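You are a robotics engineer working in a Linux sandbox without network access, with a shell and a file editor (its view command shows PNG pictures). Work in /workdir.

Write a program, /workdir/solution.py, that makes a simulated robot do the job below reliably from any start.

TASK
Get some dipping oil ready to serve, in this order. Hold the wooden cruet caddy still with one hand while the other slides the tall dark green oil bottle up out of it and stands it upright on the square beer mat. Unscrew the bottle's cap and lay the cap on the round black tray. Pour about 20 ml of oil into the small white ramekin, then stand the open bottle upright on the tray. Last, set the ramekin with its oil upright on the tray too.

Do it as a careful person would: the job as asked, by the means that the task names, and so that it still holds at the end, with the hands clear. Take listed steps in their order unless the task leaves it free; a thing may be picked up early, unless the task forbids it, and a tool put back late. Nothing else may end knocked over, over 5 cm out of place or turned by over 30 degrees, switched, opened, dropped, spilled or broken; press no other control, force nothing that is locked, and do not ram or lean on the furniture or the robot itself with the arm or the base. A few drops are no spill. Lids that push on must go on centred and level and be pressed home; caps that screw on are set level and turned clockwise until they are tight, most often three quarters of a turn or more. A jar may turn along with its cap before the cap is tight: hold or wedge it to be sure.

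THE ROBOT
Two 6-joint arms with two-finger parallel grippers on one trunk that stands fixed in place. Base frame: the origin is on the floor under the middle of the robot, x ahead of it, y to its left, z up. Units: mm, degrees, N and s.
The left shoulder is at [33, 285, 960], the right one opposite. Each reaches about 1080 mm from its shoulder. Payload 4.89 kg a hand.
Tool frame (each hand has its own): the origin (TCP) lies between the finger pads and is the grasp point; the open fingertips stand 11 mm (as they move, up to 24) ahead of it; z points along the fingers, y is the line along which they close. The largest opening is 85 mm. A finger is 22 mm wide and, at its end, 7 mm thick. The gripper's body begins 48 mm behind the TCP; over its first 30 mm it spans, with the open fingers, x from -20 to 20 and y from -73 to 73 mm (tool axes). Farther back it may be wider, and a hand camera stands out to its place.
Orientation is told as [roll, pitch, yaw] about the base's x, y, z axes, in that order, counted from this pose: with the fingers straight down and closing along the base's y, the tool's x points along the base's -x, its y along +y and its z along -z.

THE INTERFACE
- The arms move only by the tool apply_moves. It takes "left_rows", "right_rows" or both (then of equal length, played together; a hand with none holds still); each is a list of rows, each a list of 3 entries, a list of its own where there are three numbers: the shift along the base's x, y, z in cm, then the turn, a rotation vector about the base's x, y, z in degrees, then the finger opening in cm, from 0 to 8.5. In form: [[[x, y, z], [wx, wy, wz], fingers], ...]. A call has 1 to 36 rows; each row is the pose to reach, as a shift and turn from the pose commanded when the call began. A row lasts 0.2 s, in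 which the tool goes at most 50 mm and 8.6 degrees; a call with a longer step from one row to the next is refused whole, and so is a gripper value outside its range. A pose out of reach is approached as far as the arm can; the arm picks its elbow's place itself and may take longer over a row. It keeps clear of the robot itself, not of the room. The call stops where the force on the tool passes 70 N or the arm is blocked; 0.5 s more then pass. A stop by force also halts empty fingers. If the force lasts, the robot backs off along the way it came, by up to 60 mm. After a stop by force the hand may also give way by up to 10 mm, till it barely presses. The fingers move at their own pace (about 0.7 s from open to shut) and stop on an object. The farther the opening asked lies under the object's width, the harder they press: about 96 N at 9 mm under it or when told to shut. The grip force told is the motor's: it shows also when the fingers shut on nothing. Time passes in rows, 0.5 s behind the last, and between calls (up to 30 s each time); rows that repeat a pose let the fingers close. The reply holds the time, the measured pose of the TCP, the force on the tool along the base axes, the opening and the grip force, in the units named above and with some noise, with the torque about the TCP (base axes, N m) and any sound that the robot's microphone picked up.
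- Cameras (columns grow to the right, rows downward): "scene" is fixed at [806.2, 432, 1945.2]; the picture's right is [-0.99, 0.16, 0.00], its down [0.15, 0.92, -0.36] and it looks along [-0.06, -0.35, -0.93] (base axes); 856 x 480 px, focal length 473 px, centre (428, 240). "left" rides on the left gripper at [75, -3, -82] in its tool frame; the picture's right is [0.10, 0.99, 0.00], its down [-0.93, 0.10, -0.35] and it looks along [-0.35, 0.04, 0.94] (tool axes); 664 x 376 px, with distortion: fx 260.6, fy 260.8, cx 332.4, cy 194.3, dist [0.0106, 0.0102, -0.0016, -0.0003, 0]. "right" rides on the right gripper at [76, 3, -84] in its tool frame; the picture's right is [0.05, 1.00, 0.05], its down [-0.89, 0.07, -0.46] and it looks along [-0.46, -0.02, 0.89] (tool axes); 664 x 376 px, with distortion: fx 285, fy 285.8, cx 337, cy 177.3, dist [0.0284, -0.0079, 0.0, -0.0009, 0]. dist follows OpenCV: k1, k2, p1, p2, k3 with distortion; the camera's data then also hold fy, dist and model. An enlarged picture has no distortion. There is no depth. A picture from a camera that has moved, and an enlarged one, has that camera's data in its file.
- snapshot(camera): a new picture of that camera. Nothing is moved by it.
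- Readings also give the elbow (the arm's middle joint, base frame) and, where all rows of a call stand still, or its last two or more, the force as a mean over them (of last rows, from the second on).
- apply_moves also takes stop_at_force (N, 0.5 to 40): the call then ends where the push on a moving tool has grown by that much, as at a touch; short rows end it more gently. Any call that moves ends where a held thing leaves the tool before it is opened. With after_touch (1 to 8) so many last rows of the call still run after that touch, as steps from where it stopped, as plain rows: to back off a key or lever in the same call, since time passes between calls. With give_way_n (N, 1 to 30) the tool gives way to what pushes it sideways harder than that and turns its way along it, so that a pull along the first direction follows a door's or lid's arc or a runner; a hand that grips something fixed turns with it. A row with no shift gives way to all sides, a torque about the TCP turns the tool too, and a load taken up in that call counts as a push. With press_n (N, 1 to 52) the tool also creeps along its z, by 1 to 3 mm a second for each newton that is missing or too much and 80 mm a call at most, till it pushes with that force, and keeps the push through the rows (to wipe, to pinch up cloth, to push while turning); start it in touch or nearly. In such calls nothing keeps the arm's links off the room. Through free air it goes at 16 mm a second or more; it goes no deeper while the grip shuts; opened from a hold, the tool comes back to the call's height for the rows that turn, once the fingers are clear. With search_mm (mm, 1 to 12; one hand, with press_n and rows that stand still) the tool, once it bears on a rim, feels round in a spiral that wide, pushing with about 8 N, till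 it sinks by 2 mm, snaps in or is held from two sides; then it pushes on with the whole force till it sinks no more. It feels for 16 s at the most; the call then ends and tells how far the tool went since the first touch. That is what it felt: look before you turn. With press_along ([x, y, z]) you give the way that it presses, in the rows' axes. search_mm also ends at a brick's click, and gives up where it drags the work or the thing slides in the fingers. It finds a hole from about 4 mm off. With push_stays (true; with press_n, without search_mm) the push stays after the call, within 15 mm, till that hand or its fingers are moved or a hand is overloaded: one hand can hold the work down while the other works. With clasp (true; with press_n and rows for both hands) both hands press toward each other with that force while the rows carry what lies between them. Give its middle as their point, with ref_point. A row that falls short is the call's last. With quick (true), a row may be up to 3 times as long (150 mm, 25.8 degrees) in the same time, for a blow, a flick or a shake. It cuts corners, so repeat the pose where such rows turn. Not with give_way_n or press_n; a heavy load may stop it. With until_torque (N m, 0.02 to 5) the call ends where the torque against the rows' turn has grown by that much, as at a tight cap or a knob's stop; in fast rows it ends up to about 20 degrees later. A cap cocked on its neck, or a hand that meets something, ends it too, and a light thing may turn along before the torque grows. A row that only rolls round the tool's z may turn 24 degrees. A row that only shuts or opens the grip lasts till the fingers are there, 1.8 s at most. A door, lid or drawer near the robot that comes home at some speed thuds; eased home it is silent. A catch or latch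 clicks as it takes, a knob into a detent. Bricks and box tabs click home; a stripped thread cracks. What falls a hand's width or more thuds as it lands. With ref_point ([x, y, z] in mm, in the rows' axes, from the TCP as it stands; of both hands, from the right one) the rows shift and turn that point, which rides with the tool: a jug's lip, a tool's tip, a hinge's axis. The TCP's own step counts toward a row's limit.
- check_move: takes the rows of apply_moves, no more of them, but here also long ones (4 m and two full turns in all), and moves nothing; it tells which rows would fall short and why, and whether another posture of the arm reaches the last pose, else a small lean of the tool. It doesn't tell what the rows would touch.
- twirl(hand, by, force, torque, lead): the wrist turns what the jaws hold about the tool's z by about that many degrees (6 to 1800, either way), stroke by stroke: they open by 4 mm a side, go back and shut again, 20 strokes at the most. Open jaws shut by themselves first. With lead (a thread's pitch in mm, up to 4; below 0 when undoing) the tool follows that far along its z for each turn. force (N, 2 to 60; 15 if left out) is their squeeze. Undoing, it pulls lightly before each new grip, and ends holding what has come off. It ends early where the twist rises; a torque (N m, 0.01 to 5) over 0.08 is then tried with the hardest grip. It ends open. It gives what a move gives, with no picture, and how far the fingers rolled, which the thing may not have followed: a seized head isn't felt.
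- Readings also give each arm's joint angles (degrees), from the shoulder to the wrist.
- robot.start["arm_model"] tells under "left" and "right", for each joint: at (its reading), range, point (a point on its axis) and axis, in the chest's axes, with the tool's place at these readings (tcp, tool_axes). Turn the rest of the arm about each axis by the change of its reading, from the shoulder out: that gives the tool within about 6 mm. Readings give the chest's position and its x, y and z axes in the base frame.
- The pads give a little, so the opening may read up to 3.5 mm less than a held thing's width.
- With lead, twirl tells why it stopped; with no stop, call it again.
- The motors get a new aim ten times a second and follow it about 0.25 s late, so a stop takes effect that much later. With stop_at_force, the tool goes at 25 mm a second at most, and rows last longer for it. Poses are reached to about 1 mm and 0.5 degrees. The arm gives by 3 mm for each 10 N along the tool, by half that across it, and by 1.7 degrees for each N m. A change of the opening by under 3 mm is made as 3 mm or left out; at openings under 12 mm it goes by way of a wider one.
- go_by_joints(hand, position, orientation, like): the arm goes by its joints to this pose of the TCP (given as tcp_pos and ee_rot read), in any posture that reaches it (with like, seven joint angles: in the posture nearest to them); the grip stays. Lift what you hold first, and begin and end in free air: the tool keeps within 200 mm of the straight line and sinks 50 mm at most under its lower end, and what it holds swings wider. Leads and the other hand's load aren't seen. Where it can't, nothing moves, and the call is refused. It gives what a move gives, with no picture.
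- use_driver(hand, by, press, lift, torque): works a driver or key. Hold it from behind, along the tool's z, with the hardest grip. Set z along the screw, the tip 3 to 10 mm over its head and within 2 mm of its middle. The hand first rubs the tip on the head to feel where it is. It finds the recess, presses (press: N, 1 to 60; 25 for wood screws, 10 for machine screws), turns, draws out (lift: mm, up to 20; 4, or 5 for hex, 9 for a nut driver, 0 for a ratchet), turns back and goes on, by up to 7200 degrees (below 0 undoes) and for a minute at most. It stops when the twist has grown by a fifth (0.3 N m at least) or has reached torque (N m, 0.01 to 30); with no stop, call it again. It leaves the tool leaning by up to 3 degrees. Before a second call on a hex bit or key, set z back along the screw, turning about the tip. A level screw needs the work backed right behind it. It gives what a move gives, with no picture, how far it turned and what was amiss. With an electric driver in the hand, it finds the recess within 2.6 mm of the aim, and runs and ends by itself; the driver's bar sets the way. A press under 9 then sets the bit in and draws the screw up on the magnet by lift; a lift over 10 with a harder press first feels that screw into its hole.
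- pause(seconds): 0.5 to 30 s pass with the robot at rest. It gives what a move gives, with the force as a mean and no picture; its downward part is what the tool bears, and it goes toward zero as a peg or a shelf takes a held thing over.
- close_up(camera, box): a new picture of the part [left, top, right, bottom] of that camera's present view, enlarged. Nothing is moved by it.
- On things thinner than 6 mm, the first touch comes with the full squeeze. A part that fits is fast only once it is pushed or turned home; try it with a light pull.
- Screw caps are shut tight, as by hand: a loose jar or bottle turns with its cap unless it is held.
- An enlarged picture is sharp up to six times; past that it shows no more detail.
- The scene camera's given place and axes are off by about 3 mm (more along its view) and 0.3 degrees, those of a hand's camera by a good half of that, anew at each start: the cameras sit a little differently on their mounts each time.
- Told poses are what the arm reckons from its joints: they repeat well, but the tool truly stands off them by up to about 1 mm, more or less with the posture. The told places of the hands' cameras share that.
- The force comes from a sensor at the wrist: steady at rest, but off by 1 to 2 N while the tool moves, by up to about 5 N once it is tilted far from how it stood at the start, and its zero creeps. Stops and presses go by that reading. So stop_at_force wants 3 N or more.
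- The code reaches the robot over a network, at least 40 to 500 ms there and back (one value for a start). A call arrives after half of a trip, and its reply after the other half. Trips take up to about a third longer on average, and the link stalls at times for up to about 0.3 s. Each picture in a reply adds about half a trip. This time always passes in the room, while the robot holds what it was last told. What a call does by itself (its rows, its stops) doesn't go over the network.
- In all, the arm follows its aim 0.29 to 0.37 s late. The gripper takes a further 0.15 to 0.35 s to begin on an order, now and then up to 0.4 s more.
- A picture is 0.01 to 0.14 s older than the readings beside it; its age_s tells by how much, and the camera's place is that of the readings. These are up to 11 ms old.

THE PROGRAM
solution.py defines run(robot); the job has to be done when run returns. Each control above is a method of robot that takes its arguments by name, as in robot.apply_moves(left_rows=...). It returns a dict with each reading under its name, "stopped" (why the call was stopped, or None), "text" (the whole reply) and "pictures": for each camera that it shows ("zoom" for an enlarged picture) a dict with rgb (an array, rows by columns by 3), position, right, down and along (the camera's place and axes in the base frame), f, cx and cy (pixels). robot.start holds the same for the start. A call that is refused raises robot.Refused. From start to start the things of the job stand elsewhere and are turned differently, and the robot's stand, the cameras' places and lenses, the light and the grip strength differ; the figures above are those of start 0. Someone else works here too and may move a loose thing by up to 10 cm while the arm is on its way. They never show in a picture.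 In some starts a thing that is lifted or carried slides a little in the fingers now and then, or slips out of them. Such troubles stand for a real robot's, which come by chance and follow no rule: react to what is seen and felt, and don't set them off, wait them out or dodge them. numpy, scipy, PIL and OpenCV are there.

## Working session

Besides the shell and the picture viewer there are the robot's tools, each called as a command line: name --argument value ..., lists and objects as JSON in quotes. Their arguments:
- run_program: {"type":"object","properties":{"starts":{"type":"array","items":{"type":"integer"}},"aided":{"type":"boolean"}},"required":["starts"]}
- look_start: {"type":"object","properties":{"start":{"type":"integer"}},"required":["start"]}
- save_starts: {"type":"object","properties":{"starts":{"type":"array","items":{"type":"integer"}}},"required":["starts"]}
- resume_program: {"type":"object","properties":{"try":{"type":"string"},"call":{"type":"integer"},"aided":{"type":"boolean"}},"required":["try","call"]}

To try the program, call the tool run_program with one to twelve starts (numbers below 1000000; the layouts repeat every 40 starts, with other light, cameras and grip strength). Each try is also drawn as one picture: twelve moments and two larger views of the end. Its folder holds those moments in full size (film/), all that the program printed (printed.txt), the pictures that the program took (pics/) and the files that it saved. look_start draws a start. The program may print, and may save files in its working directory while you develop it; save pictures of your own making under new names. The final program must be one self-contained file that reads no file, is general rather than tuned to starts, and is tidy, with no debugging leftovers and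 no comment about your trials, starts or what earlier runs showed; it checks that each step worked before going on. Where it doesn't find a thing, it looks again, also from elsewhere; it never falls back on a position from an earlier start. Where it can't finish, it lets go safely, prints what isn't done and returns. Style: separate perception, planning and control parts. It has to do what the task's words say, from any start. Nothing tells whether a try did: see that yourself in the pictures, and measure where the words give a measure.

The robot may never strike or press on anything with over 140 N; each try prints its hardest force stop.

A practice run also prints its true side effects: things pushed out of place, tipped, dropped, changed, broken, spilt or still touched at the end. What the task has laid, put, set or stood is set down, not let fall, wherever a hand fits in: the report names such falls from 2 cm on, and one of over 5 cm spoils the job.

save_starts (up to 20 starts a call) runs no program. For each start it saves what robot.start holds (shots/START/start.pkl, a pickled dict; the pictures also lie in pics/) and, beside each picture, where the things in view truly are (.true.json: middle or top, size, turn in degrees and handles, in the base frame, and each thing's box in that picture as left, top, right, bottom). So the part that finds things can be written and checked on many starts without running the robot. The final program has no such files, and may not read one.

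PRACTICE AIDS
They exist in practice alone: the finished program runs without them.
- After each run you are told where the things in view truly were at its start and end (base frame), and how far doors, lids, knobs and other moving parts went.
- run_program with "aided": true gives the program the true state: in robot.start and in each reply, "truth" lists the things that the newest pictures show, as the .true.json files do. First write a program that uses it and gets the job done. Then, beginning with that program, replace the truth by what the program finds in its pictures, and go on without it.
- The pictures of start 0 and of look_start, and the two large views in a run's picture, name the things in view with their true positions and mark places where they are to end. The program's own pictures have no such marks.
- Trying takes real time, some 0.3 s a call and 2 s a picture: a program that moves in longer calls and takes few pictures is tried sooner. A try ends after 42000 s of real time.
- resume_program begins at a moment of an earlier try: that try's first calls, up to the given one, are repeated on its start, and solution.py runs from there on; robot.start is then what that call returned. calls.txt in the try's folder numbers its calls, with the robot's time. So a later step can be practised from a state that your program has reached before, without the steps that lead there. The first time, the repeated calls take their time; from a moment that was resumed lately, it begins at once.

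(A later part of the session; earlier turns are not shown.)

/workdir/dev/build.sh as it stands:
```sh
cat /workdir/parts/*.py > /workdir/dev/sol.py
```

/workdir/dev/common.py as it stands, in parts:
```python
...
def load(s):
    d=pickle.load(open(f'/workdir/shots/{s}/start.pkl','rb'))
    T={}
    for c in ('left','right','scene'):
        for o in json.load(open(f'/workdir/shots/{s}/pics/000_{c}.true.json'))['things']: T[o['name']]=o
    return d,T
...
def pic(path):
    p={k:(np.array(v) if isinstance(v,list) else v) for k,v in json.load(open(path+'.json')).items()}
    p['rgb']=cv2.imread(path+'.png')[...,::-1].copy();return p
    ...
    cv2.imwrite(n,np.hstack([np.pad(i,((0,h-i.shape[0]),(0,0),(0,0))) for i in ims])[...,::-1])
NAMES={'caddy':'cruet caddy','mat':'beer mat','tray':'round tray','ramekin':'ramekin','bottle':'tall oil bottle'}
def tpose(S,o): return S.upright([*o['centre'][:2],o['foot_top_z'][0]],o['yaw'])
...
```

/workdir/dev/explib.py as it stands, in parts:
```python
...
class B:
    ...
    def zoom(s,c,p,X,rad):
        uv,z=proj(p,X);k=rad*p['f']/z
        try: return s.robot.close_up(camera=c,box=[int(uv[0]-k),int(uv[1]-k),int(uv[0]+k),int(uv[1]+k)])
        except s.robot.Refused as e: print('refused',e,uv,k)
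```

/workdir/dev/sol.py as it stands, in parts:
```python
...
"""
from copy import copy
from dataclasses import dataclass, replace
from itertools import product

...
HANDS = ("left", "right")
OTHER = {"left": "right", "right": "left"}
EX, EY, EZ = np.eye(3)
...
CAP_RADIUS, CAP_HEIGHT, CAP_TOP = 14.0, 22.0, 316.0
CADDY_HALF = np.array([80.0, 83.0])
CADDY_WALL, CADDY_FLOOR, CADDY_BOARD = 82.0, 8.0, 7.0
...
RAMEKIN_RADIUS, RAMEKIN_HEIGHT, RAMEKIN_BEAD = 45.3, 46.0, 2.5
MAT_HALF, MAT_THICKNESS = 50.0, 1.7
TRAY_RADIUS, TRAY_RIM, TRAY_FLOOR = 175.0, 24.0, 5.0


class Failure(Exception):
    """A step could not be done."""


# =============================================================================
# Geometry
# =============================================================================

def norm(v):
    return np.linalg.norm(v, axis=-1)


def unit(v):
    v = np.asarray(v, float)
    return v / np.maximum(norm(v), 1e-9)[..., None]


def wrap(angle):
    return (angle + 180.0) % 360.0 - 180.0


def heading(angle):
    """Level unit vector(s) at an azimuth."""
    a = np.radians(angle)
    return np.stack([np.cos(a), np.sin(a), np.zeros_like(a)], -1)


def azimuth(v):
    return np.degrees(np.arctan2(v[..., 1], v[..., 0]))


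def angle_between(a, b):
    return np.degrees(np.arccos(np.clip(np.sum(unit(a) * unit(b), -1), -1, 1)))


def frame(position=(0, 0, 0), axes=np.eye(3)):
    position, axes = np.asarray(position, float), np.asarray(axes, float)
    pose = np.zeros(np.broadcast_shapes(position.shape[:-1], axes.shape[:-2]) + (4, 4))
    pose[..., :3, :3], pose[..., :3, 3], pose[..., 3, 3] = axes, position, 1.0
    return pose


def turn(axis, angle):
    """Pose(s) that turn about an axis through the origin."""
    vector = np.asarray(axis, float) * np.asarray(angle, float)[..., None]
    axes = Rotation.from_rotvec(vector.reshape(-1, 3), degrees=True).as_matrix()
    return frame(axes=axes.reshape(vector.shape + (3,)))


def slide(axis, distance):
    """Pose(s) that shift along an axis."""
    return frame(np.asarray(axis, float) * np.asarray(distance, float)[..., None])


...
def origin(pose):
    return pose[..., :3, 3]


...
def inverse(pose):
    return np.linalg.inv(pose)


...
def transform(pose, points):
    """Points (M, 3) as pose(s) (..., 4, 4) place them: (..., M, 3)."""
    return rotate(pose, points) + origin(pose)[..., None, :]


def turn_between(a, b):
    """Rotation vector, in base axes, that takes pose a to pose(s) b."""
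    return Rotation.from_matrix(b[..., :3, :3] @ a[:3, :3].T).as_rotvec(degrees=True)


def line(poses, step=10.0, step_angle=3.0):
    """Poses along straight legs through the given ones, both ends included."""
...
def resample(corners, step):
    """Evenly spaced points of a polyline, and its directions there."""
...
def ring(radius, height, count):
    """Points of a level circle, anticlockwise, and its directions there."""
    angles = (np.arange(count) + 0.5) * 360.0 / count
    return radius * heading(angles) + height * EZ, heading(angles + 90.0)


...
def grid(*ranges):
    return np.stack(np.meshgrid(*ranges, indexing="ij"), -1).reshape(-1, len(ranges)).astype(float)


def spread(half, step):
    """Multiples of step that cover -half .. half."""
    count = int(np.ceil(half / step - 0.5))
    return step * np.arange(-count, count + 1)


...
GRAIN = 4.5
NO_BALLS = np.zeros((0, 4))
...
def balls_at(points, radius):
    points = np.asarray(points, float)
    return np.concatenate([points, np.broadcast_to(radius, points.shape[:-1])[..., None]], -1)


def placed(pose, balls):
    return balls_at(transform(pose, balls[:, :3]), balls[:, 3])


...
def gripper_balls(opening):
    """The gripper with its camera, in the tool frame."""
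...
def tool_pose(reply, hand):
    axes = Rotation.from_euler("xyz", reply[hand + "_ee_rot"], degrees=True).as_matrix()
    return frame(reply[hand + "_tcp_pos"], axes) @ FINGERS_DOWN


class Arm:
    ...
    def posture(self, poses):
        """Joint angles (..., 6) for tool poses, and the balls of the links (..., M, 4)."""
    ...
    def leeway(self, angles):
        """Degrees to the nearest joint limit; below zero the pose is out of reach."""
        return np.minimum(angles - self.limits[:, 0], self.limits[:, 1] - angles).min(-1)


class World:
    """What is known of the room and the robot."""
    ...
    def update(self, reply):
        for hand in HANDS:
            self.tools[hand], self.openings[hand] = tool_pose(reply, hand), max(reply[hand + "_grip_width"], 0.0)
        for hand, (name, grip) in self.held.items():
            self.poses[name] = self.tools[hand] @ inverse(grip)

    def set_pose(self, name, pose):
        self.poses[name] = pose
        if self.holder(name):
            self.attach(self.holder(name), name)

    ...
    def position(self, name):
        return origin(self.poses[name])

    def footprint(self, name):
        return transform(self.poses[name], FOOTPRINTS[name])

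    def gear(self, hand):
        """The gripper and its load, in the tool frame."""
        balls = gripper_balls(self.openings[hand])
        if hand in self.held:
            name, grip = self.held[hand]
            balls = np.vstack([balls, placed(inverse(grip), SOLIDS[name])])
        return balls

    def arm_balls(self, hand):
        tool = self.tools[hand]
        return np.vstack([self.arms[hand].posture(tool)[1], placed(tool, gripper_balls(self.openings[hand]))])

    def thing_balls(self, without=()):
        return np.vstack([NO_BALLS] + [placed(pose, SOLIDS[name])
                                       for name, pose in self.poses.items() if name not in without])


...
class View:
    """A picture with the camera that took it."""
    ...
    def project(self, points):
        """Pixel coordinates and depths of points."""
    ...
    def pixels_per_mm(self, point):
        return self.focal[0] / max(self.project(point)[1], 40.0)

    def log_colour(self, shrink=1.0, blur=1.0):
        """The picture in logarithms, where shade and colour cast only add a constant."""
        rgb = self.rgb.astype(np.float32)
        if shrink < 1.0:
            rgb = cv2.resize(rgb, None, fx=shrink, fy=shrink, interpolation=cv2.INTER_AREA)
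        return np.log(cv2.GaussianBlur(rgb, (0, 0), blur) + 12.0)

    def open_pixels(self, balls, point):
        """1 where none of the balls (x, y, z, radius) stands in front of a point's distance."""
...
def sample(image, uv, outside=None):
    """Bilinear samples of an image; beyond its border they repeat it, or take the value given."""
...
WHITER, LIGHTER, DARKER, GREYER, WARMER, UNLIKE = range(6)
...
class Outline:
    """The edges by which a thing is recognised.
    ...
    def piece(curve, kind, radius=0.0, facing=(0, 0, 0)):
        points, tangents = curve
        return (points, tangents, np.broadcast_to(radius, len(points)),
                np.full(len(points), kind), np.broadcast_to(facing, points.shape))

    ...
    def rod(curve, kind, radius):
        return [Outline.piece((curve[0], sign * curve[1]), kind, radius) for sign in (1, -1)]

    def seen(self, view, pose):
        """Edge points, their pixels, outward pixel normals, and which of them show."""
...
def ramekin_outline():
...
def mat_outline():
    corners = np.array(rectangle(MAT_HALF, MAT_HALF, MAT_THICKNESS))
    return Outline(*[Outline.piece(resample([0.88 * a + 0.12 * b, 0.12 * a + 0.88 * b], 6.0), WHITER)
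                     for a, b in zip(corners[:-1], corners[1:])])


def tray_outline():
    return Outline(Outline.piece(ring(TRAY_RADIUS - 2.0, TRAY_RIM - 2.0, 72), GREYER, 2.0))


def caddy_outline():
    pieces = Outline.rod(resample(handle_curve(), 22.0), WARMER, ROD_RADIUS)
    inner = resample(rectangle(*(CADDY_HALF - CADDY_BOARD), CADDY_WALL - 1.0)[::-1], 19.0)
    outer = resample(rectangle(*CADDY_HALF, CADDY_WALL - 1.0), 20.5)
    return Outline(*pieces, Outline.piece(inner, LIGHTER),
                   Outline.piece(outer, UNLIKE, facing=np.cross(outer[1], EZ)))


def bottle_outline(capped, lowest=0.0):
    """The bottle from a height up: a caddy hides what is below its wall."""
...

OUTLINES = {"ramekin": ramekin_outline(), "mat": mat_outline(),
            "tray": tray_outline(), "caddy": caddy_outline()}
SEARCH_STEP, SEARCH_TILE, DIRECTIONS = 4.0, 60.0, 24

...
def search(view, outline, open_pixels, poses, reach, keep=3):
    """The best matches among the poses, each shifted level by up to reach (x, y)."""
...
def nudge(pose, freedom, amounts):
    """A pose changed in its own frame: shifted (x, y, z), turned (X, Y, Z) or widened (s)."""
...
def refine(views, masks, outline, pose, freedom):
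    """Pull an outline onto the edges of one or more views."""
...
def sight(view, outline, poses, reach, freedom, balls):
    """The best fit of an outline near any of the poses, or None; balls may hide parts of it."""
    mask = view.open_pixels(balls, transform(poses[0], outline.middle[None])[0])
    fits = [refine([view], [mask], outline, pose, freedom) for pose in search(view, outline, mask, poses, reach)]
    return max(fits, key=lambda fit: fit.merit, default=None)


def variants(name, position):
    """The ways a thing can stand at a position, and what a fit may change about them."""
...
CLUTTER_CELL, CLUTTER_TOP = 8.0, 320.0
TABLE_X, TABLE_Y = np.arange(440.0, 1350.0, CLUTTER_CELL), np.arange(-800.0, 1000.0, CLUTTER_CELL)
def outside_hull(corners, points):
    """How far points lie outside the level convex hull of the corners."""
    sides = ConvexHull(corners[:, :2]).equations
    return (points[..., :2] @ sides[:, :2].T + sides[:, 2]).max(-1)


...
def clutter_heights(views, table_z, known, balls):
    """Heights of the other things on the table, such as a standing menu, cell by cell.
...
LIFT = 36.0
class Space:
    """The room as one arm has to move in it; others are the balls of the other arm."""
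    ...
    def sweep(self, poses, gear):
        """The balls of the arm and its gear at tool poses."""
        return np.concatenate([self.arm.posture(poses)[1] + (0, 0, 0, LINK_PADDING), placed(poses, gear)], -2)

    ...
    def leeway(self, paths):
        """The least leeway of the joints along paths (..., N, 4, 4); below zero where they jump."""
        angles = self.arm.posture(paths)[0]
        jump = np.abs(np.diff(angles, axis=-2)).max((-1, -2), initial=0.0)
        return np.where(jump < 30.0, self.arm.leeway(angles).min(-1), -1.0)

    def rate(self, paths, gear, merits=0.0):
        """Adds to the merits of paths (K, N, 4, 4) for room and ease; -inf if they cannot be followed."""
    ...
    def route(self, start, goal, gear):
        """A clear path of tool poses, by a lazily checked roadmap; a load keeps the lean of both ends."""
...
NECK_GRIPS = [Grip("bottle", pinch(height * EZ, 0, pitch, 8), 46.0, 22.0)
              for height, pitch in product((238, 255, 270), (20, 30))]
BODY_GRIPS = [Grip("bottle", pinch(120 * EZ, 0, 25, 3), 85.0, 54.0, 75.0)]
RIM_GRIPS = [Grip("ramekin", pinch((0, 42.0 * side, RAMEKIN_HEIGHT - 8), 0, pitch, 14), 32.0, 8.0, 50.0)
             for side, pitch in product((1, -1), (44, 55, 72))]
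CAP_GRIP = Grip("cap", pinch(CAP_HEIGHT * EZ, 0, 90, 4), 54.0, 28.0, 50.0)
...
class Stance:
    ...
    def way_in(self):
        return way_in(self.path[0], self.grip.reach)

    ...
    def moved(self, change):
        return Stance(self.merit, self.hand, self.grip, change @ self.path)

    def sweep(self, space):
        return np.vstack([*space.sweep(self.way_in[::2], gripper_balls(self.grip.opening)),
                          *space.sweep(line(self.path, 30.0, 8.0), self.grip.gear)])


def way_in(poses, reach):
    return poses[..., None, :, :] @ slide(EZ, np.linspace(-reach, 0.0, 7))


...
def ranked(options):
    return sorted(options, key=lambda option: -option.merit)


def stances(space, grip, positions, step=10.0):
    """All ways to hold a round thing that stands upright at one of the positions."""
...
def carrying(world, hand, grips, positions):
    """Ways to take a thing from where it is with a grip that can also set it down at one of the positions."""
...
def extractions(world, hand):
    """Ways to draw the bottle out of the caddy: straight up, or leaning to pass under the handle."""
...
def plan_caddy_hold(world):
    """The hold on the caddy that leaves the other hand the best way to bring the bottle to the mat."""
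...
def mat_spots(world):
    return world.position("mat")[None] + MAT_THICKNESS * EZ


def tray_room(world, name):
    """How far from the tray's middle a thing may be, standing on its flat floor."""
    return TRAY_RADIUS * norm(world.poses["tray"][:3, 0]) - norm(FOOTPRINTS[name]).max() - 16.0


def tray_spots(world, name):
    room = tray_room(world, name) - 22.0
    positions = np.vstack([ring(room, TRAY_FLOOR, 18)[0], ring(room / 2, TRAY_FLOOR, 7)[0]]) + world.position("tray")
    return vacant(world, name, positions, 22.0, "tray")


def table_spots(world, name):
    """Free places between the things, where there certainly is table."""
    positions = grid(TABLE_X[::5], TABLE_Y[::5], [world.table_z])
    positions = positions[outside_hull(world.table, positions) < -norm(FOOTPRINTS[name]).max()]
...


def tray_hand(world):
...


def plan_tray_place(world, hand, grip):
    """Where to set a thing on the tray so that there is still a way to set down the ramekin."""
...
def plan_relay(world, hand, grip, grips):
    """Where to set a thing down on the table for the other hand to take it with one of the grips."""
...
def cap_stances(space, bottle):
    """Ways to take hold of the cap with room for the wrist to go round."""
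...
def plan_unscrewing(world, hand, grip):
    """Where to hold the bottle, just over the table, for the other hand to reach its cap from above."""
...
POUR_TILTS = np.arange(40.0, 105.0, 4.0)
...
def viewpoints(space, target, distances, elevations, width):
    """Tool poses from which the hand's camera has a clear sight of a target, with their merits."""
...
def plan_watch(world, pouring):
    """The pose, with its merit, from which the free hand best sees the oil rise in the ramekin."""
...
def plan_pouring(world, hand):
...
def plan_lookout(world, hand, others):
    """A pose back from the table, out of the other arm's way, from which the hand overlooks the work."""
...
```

View /tmp/a.png

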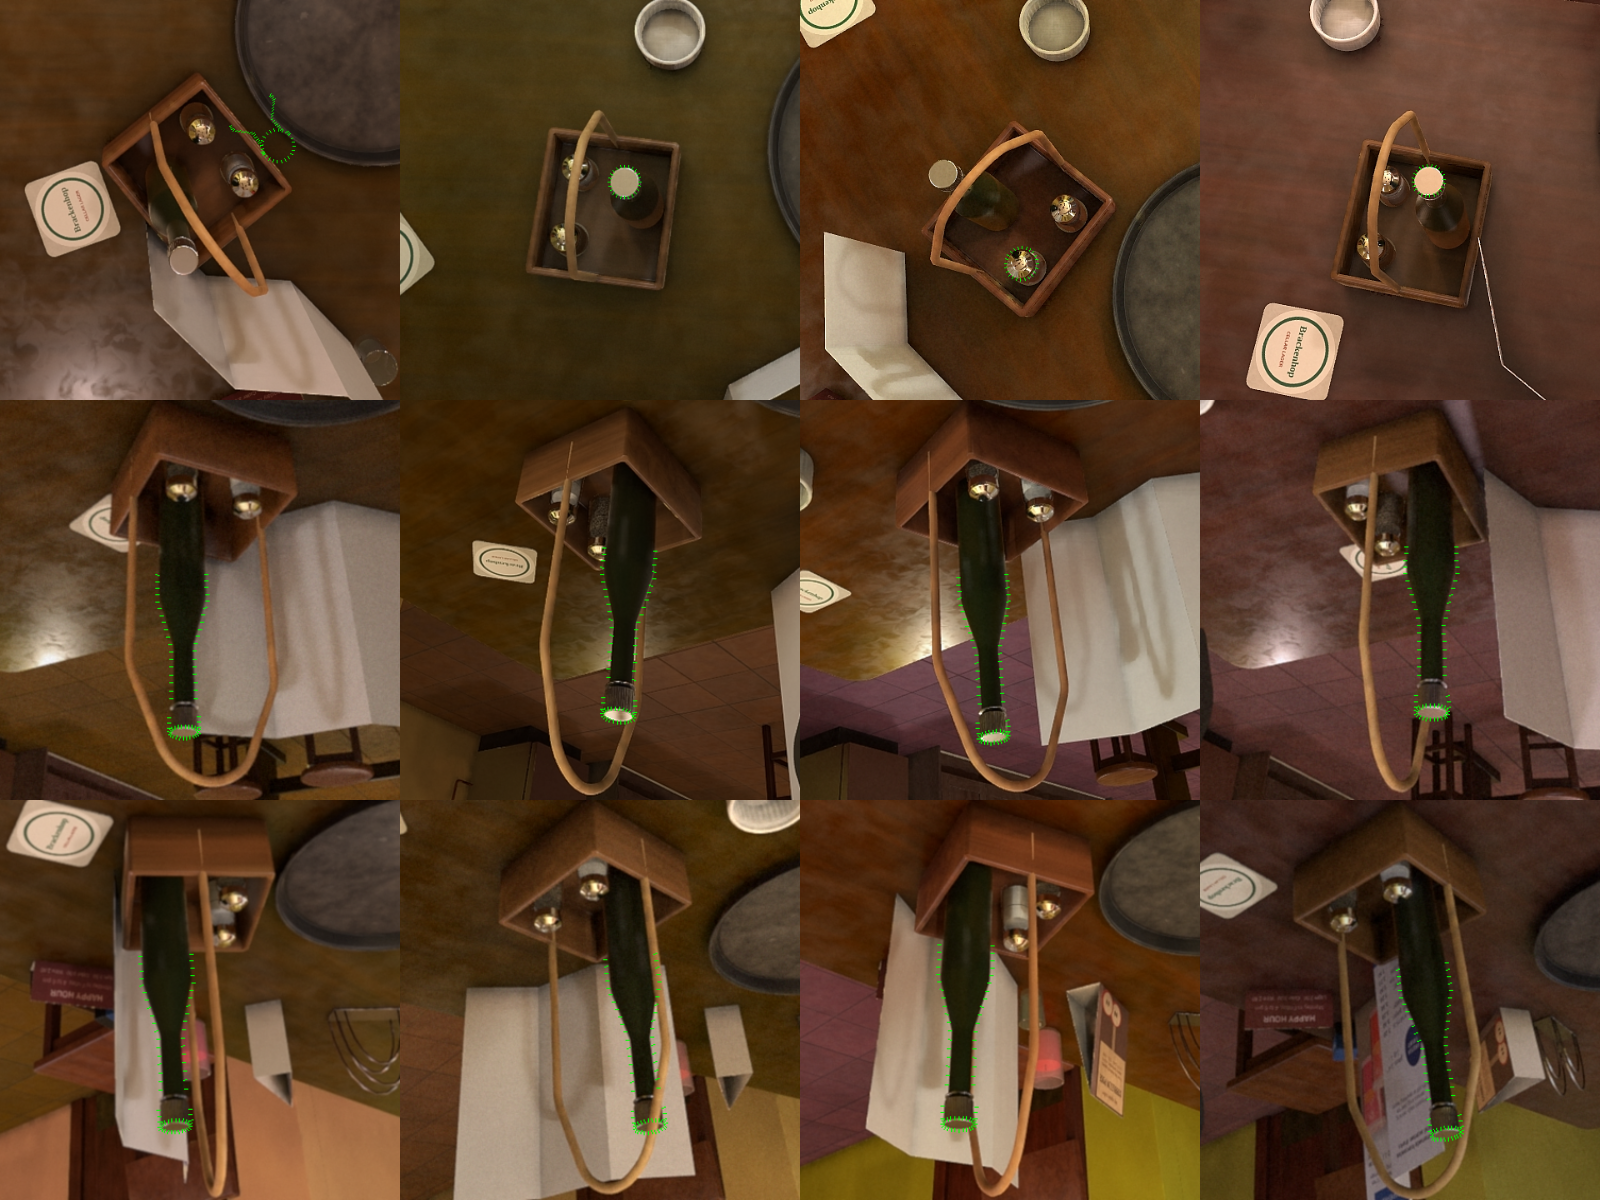

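```bash
cd /workdir && ls runs/009_start7/pics/*.png | tr '\n' ' ' | sed 's#runs/009_start7/pics/##g'; python - <<'E'
import cv2,numpy as np,glob
fs=sorted(glob.glob('/workdir/runs/009_start7/pics/*zoom.png'))
fs=fs[-15:]
ims=[]
for f in fs:
    im=cv2.imread(f);h,w,_=im.shape;im=cv2.resize(im[:,w//2-h//2:w//2+h//2],(320,320));cv2.putText(im,f[-12:-9],(5,20),0,.6,(0,255,255),1);ims.append(im)
cv2.imwrite('/tmp/a.png',np.vstack([np.hstack(ims[i*5:i*5+5]) for i in range(3)]))
E
grep -v -e left -e right runs/009_start7/printed.txt | cut -c1-200 | head -40
```

```text
097_scene.png 098_left.png 099_zoom.png 102_zoom.png 106_zoom.png 109_zoom.png 112_zoom.png 116_zoom.png 118_zoom.png 120_zoom.png 123_zoom.png 125_zoom.png 127_zoom.png 138_zoom.png 139_right.png 140_zoom.png 147_right.png 152_right.png 143.6 tilt 87.82 [ 687.3 -254.1  835.1]
148.6 tilt 90.01 [ 687.4 -254.2  834.8]
152.3 tilt 90.41 [ 687.5 -254.3  834.7]
156.0 tilt 90.95 [ 687.6 -254.2  834.5]
159.8 tilt 91.53 [ 687.8 -254.5  834.8]
163.5 tilt 91.98 [ 688.  -254.4  835.3]
165.5 tilt 91.98 [ 688.  -254.4  835.3]
168.5 tilt 91.98 [ 688.  -254.4  835.3]
172.5 tilt 91.98 [ 688.  -254.4  835.3]
174.4 tilt 85.89 [ 687.7 -254.9  834.5]
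178.9 tilt 85.98 [ 687.6 -254.8  834.4]
[{'name': 'ramekin', 'centre': [691.0, -264.0, 910.0], 'size': [90.0, 88.0, 46.0], 'yaw': -140.0, 'tilt': 8, 'foot_top_z': [878.0, 942.0]}]Traceback (most recent call last):
  File "<stdin>", line 7, in <module>
    return _nx.concatenate(arrs, 0, dtype=dtype, casting=casting)
           ~~~~~~~~~~~~~~~^^^^^^^^^^^^^^^^^^^^^^^^^^^^^^^^^^^^^^^
ValueError: all the input array dimensions except for the concatenation axis must match exactly, but along dimension 1, the array at index 0 has size 1600 and the array at index 2 has size 960
```

View /tmp/a.png

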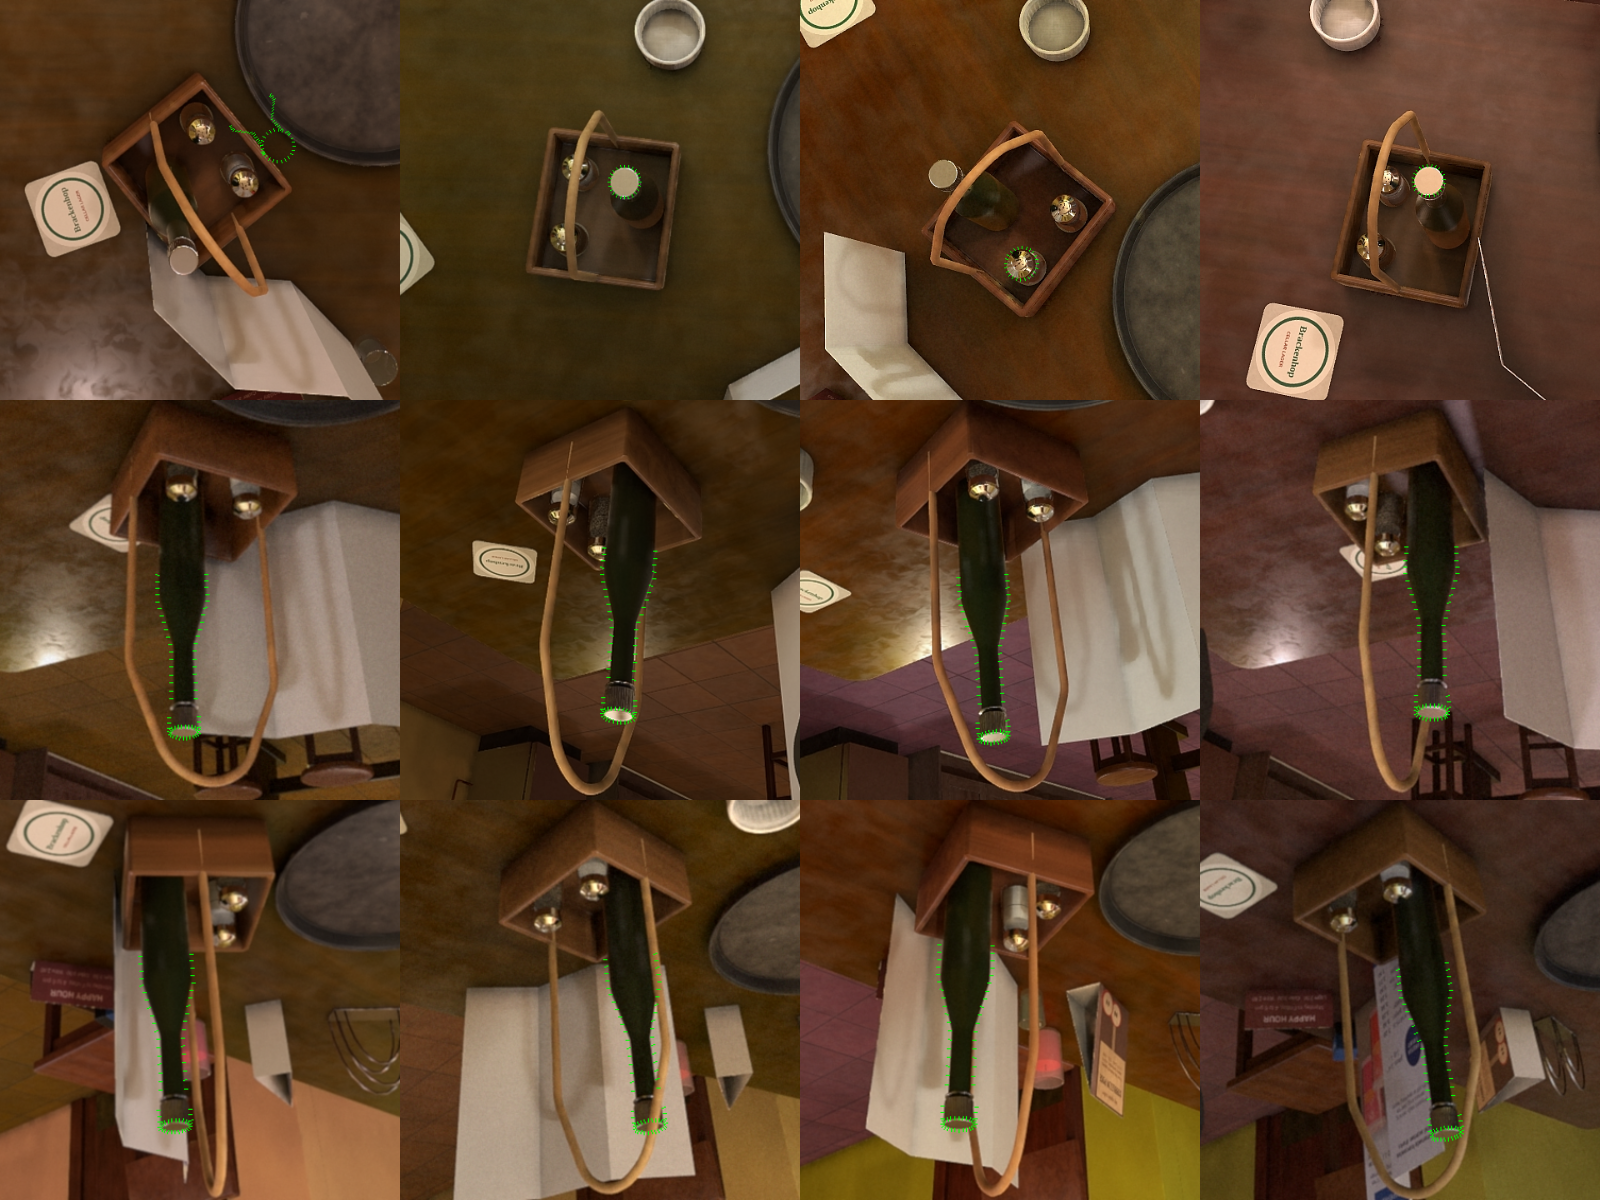

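```bash
cd /workdir && python - <<'E'
import cv2,numpy as np,glob
fs=sorted(glob.glob('/workdir/runs/009_start7/pics/*zoom.png'))
fs=fs[-12:]
ims=[]
for f in fs:
    im=cv2.imread(f);h,w,_=im.shape;im=cv2.resize(im[:,w//2-h//2:w//2+h//2],(376,376));cv2.putText(im,f[-12:-9],(5,20),0,.6,(0,255,255),1);ims.append(im)
cv2.imwrite('/tmp/b.png',np.vstack([np.hstack(ims[i*4:i*4+4]) for i in range(3)]))
E
```

```text
(no output)
```

View /tmp/b.png

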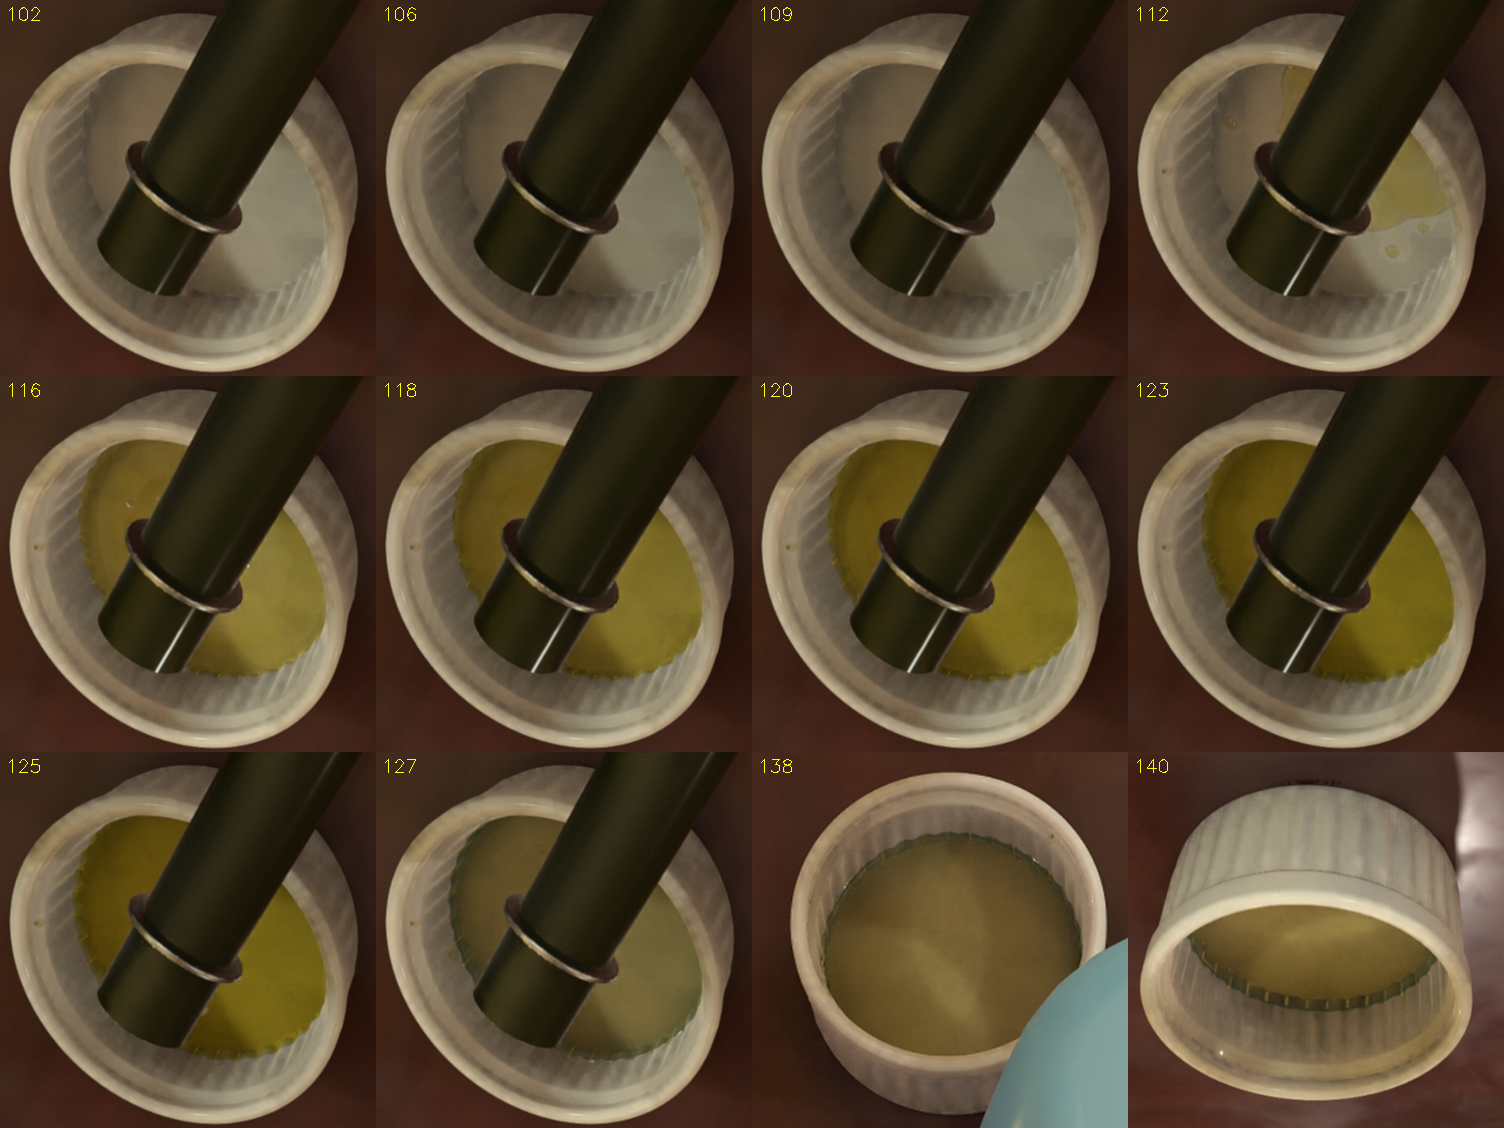

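```bash
cd /workdir && cat > dev/t6.py <<'E'
import sys,time;sys.path.insert(0,'/workdir/dev')
from common import *
import sol as S
np.set_printoptions(linewidth=250,precision=2,suppress=True)
O=S.OUTLINES['ramekin'];pose=None;ims=[]
hs=np.arange(-4,24,.25)
for k in [109,112,116,118,120,123,125,127,140]:
    v=S.View('x',pic(f'runs/009_start7/pics/{k}_zoom'))
    if k in(109,140):
        f=S.sight(v,O,S.frame([689,-264,741])[None],20,'xyz',S.NO_BALLS);pose=f.pose;print(S.origin(pose),f.match)
    az=S.azimuth(S.origin(pose)-v.eye)+np.arange(-70,71,1.)
    P=S.heading(az)[None]*(36+np.maximum(hs-6,0)*0.09)[:,None,None]+hs[:,None,None]*S.EZ+S.origin(pose)
    c=S.sample(v.log_colour(blur=.7),v.project(P)[0])
    ims.append(cv2.resize((np.exp(c)*1.6).clip(0,255).astype(np.uint8)[::-1],None,fx=3.5,fy=2.5))
    ok=(c[hs>14,:,2].min(0)>np.median(c[hs>14,:,2])-.4)&(np.abs(np.arange(-70,71))<55)
    p=c[:,ok].mean(1);g=np.gradient(p[:,2],hs);y=p[:,1]-p[:,2];gy=-np.gradient(y,hs)
    print(k,hs[g.argmax()],g.max().round(3),hs[gy.argmax()],gy.max().round(3),'yellow',y[:16].mean().round(3),y[-20:].mean().round(3))
cv2.imwrite('/tmp/a.png',np.vstack([np.hstack(ims[i*3:i*3+3]) for i in range(3)])[...,::-1])
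E
python dev/t6.py
```

```text
[ 691.04 -262.92  742.76] 0.8166666666666667
109 14.5 0.025 10.0 0.011 yellow 0.248 0.196
112 14.5 0.023 9.5 0.012 yellow 0.245 0.197
116 13.25 0.204 13.0 0.163 yellow 0.712 0.194
118 14.25 0.242 14.0 0.186 yellow 0.771 0.189
120 15.25 0.209 15.0 0.152 yellow 0.71 0.184
123 17.0 0.112 17.0 0.051 yellow 0.234 0.18
125 17.5 0.231 17.25 0.14 yellow 0.379 0.205
127 17.5 0.213 17.5 0.05 yellow 0.512 0.215
[ 688.78 -264.78  744.72] 0.9836065573770492
140 16.75 0.295 17.0 0.078 yellow 0.595 0.248
```

View /tmp/a.png

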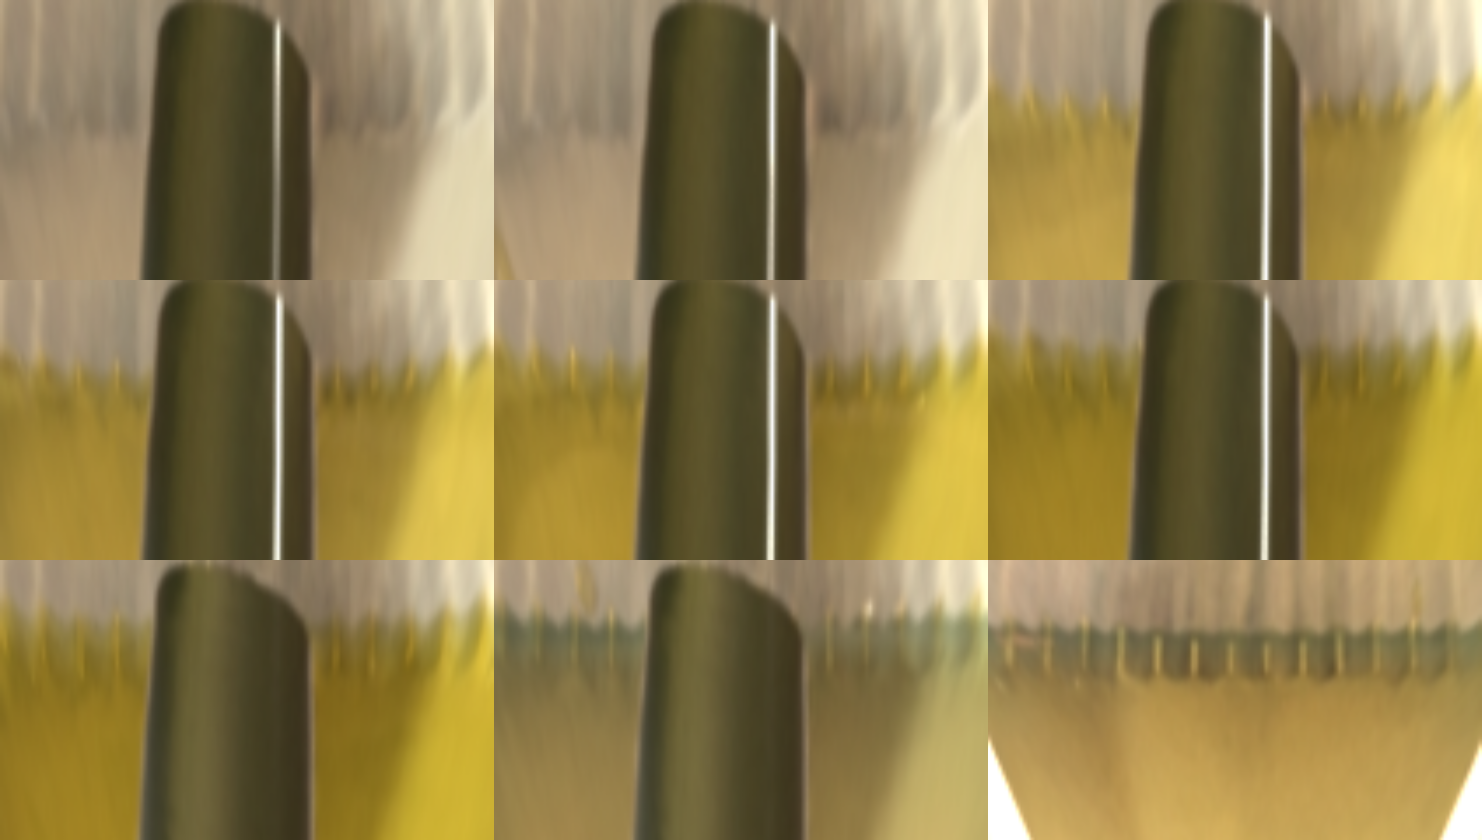

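```bash
cd /workdir && python - <<'E'
p='/workdir/parts/10_see.py';s=open(p).read()
s=s.replace('''OUTLINES = {"ramekin": ramekin_outline(), "mat": mat_outline(),
            "tray": tray_outline(), "caddy": caddy_outline()}
''','''def cap_outline():
    return Outline(Outline.piece(ring(CAP_RADIUS - 0.2, CAP_HEIGHT, 28), UNLIKE),
                   *Outline.rod(resample([3.0 * EZ, 20.0 * EZ], 4.0), UNLIKE, CAP_RADIUS))


OUTLINES = {"ramekin": ramekin_outline(), "mat": mat_outline(), "tray": tray_outline(),
            "caddy": caddy_outline(), "cap": cap_outline()}
''')
open(p,'w').write(s)
p='/workdir/parts/05_model.py';s=open(p).read()
s=s.replace('''    def gear(self, hand):''','''    def bottle_in_caddy(self):
        x, y, z = origin(inverse(self.poses["caddy"]) @ self.poses["bottle"])
        return max(abs(x), abs(y)) < CADDY_HALF[0] and z < CADDY_WALL

    def gear(self, hand):''')
open(p,'w').write(s)
E
cat > parts/14_eyes.py <<'E'
DEPTH_ERRORS = {"mat": 0.006, "ramekin": 0.006, "caddy": 0.015, "bottle": 0.03, "cap": 0.015, "tray": 0.03}
IN_VIEW = 0.35


def fuse(name, outline, sightings, height=None):
    """The pose that best agrees with the lines of sight, the apparent sizes and an expected height."""
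    weight, total = np.zeros((3, 3)), np.zeros(3)
    for sighting in sightings:
        middle = transform(sighting.pose, outline.middle[None])[0]
        ray = middle - sighting.view.eye
        along = np.outer(unit(ray), unit(ray))
        share = ((np.eye(3) - along) / (1.7 + 0.004 * norm(ray)) ** 2
                 + along / (1.7 + DEPTH_ERRORS[name] * norm(ray) / sighting.in_sight ** 2) ** 2)
        weight, total = weight + share, total + share @ origin(sighting.pose)
    if height is not None:
        weight[2, 2] += 1 / 2.5 ** 2
        total[2] += height / 2.5 ** 2
    return frame(np.linalg.solve(weight, total), sightings[0].pose[:3, :3])


def agreeing(outline, sightings):
    """The strongest group of sightings whose lines of sight meet, the best one first."""
    def meet(a, b):
        first, second = transform(np.array([a.pose, b.pose]), outline.middle[None])[:, 0]
        rays = np.column_stack([first - a.view.eye, b.view.eye - second])
        stretch = np.clip(np.linalg.lstsq(rays, second - first, rcond=None)[0], -0.06, 0.06)
        return norm(first + rays @ stretch - second) < 22.0

    groups = [[other for other in ranked(sightings) if meet(one, other)] for one in sightings]
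    return max(groups, key=lambda group: sum(sighting.merit for sighting in group), default=[])


class Eyes:
    """Takes the pictures and keeps the world's poses up to date."""

    def __init__(self, robot, world):
        self.robot, self.world = robot, world
        self.lenses = {camera: View(camera, picture) for camera, picture in robot.start["pictures"].items()}
        self.scene_error = np.zeros(3)

    def corrected(self, view):
        if view.camera == "scene":
            view.pose = frame(-self.scene_error) @ view.pose
        return view

    def lens(self, camera):
        """A camera as it stands now, without a new picture."""
        view = copy(self.lenses[camera])
        if camera in HANDS:
            view.pose = self.world.tools[camera] @ self.world.arms[camera].mount
        return self.corrected(view)

    def snapshot(self, camera):
        return self.corrected(View(camera, self.robot.snapshot(camera=camera)["pictures"][camera]))

    def close_up(self, camera, points, margin):
        lens = self.lens(camera)
        uv = lens.project(points)[0]
        margin = margin * lens.pixels_per_mm(points.mean(0))
        low = np.clip(uv.min(0) - margin, 0, lens.size - 24)
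        high = np.clip(uv.max(0) + margin, low + 23, lens.size - 1)
        if np.any(high - low > 0.85 * lens.size):
            return self.snapshot(camera)
        reply = self.robot.close_up(camera=camera, box=[int(edge) for edge in (*low, *high)])
        return self.corrected(View(camera, reply["pictures"]["zoom"]))

    def screens(self, *without):
        """Balls of all that may hide a thing."""
        arms = [self.world.arm_balls(hand) + (0, 0, 0, 2.0) for hand in HANDS]
        return np.vstack(arms + [self.world.thing_balls(without) + (0, 0, 0, 1.0)])

    def outline(self, name):
        if name == "bottle":
            return bottle_outline(self.world.capped, 110.0 if self.world.bottle_in_caddy() else 0.0)
        return OUTLINES[name]

    def cameras_on(self, name):
        """The cameras that should have a thing in view, the best one first."""
        outline, pose, worth = self.outline(name), self.world.poses[name], {}
        screens, middle = self.screens(*self.world.parts(name)), transform(pose, outline.middle[None])[0]
        for camera in HANDS if name == "bottle" else (*HANDS, "scene"):
            lens = self.lens(camera)
            _, uv, _, shows = outline.seen(lens, pose)
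            share = np.sum(shows & (sample(lens.open_pixels(screens, middle), uv, 0) > 0.99)) / max(shows.sum(), 1)
            grazing = name in ("mat", "tray", "ramekin") and unit(lens.eye - middle)[2] < 0.22
            if share > IN_VIEW and lens.project(middle)[1] > 60.0 and not grazing:
                worth[camera] = share ** 2 / (600.0 + norm(lens.eye - middle))
        return sorted(worth, key=worth.get, reverse=True)

    def sighting(self, name, camera, reach):
        """A thing as a camera sees it, where it was or else up to reach from there; None if it does not."""
        outline, pose, screens = self.outline(name), self.world.poses[name], self.screens(*self.world.parts(name))
        view = self.close_up(camera, transform(pose, outline.points), reach + 15.0)
        poses, freedom = variants(name, origin(pose))
        freedom += "" if name == "tray" else "z"
        found = sight(view, outline, pose[None], 16.0, freedom, screens)
        if found is None or found.merit < 0.5:
            elsewhere = sight(view, outline, poses, reach, freedom, screens)
            if found is None or elsewhere and elsewhere.merit > found.merit + 0.1:
                found = elsewhere
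        return found if found and found.convincing else None

    def locate(self, name, reach=115.0, wanted=2):
        """Looks for a thing near where it was; returns the sightings that placed it."""
        outline, sightings, group = self.outline(name), [], []
        for camera in self.cameras_on(name):
            if len(group) < wanted:
                sightings += filter(None, [self.sighting(name, camera, reach)])
                group = agreeing(outline, sightings)
        if group:
            before = self.world.poses[name]
            pose = fuse(name, outline, group, None if self.world.table is None else origin(before)[2])
            if name == "caddy" and pose[:3, 0] @ before[:3, 0] < 0:
                pose = pose @ turn(EZ, 180.0)
            self.world.set_pose(name, pose)
        return group

    def scan(self, view, name):
        """Places anywhere on the table where a picture may show a thing, the likeliest first."""
        middle = np.array([TABLE_X.mean(), TABLE_Y.mean(), self.world.table_z])
        poses, freedom = variants(name, middle)
        mask = view.open_pixels(self.screens(*self.world.poses), middle)
        fits = [refine([view], [mask], OUTLINES[name], pose, freedom)
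                for pose in search(view, OUTLINES[name], mask, poses, (np.ptp(TABLE_X) / 2, np.ptp(TABLE_Y) / 2), 6)]
        others = [self.world.footprint(other) for other in self.world.poses if other != name]
        return [fit.pose for fit in ranked(fits) if all(outside_hull(other, origin(fit.pose)) > 0 for other in others)]

    def discover(self, name, views):
        """Searches whole pictures for a thing and confirms it in close-ups; returns those sightings."""
        for view in views:
            for pose in self.scan(view, name):
                self.world.poses[name] = pose
                group = self.locate(name, 30.0, 3)
                if sum(sighting.merit for sighting in group) > 0.55:
                    return group
        self.world.poses.pop(name, None)
        return []

    def discover_bottle(self):
        """Finds the bottle in the caddy, and turns the caddy's frame so that the bottle stands at -x."""
        world = self.world
        world.poses["bottle"] = frame(world.position("caddy") + CADDY_FLOOR * EZ)
        if not (self.locate("bottle", 60.0) and world.bottle_in_caddy()):
            del world.poses["bottle"]
            return False
        if (world.position("bottle") - world.position("caddy")) @ world.poses["caddy"][:3, 0] > 0:
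            world.poses["caddy"] = world.poses["caddy"] @ turn(EZ, 180.0)
        return True

    def chart(self, groups, views):
        """From the first sightings: the table, the scene camera's error and the other things."""
        world = self.world
        world.table_z = np.mean([world.position(name)[2] for name in ("mat", "ramekin", "caddy")])
        errors = []
        for name, group in groups.items():
            world.poses[name] = fuse(name, OUTLINES[name], group, world.table_z)
            world.poses[name][2, 3] = world.table_z
            errors += [origin(one.pose) - world.position(name) for one in group
                       if one.view.camera == "scene" and len(group) > 1 and name != "tray"]
        self.scene_error = np.median(errors, 0) if errors else np.zeros(3)
        world.table = np.vstack([world.footprint(name) for name in groups])
        world.middle = np.mean([world.position(name) for name in groups], 0)

        cells = grid(TABLE_X, TABLE_Y, [world.table_z])
        covered = cells[np.any([outside_hull(world.footprint(name), cells) < 0 for name in groups], 0)]
        balls = np.vstack([self.screens() + (0, 0, 0, 6.0), balls_at(covered, 12.0),
                           placed(world.poses["caddy"], balls_at(grid([-38, 38], [-12, 12], [310]), 30.0)),
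                           placed(world.poses["caddy"], balls_at(grid([-40], [-42, 42], [76]), 28.0))])
        heights = clutter_heights([self.corrected(view) for view in views], world.table_z, covered, balls).ravel()
        world.clutter = balls_at(np.vstack([cells[heights > drop] + (heights[heights > drop, None] - drop) * EZ
                                            for drop in np.arange(0.0, CLUTTER_TOP, 20.0)]), GRAIN)


class OilGauge:
    """Reads the oil in the ramekin from how high it stands on the wall that faces a hand's camera."""

    FLOOR, FLOOR_RADIUS, FLARE = 8.0, 36.8, 0.09
    FILM = 2.0      # depth of a puddle that does not yet cover the floor
    HEIGHTS = np.arange(3.0, 36.0, 0.2)

    def __init__(self, eyes, camera):
        self.eyes, self.camera, self.pose = eyes, camera, eyes.world.poses["ramekin"]
        self.dry = None
        self.aim()

    def picture(self):
        return self.eyes.close_up(self.camera, self.framed, 12.0)

    def aim(self):
        self.framed = transform(self.pose, OUTLINES["ramekin"].points)
        view = self.picture()
        found = sight(view, OUTLINES["ramekin"], self.pose[None], 16.0, "xyz", self.eyes.screens("ramekin"))
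        if not (found and found.convincing):
            raise Failure("the ramekin is not in view")
        self.pose = found.pose

    def colours(self, view, points):
        """Log colours at points of the ramekin; NaN where something hides them."""
        eye = transform(inverse(self.pose), view.eye[None])[0]
        at_rim = points + (eye - points) * ((RAMEKIN_HEIGHT - points[..., 2:]) / (eye[2] - points[..., 2:]))
        uv = view.project(points + origin(self.pose))[0]
        mask = view.open_pixels(self.eyes.screens("ramekin") + (0, 0, 0, 4.0), origin(self.pose))
        shows = (norm(at_rim[..., :2]) < 38.5) & (sample(mask, uv, 0) > 0.99)
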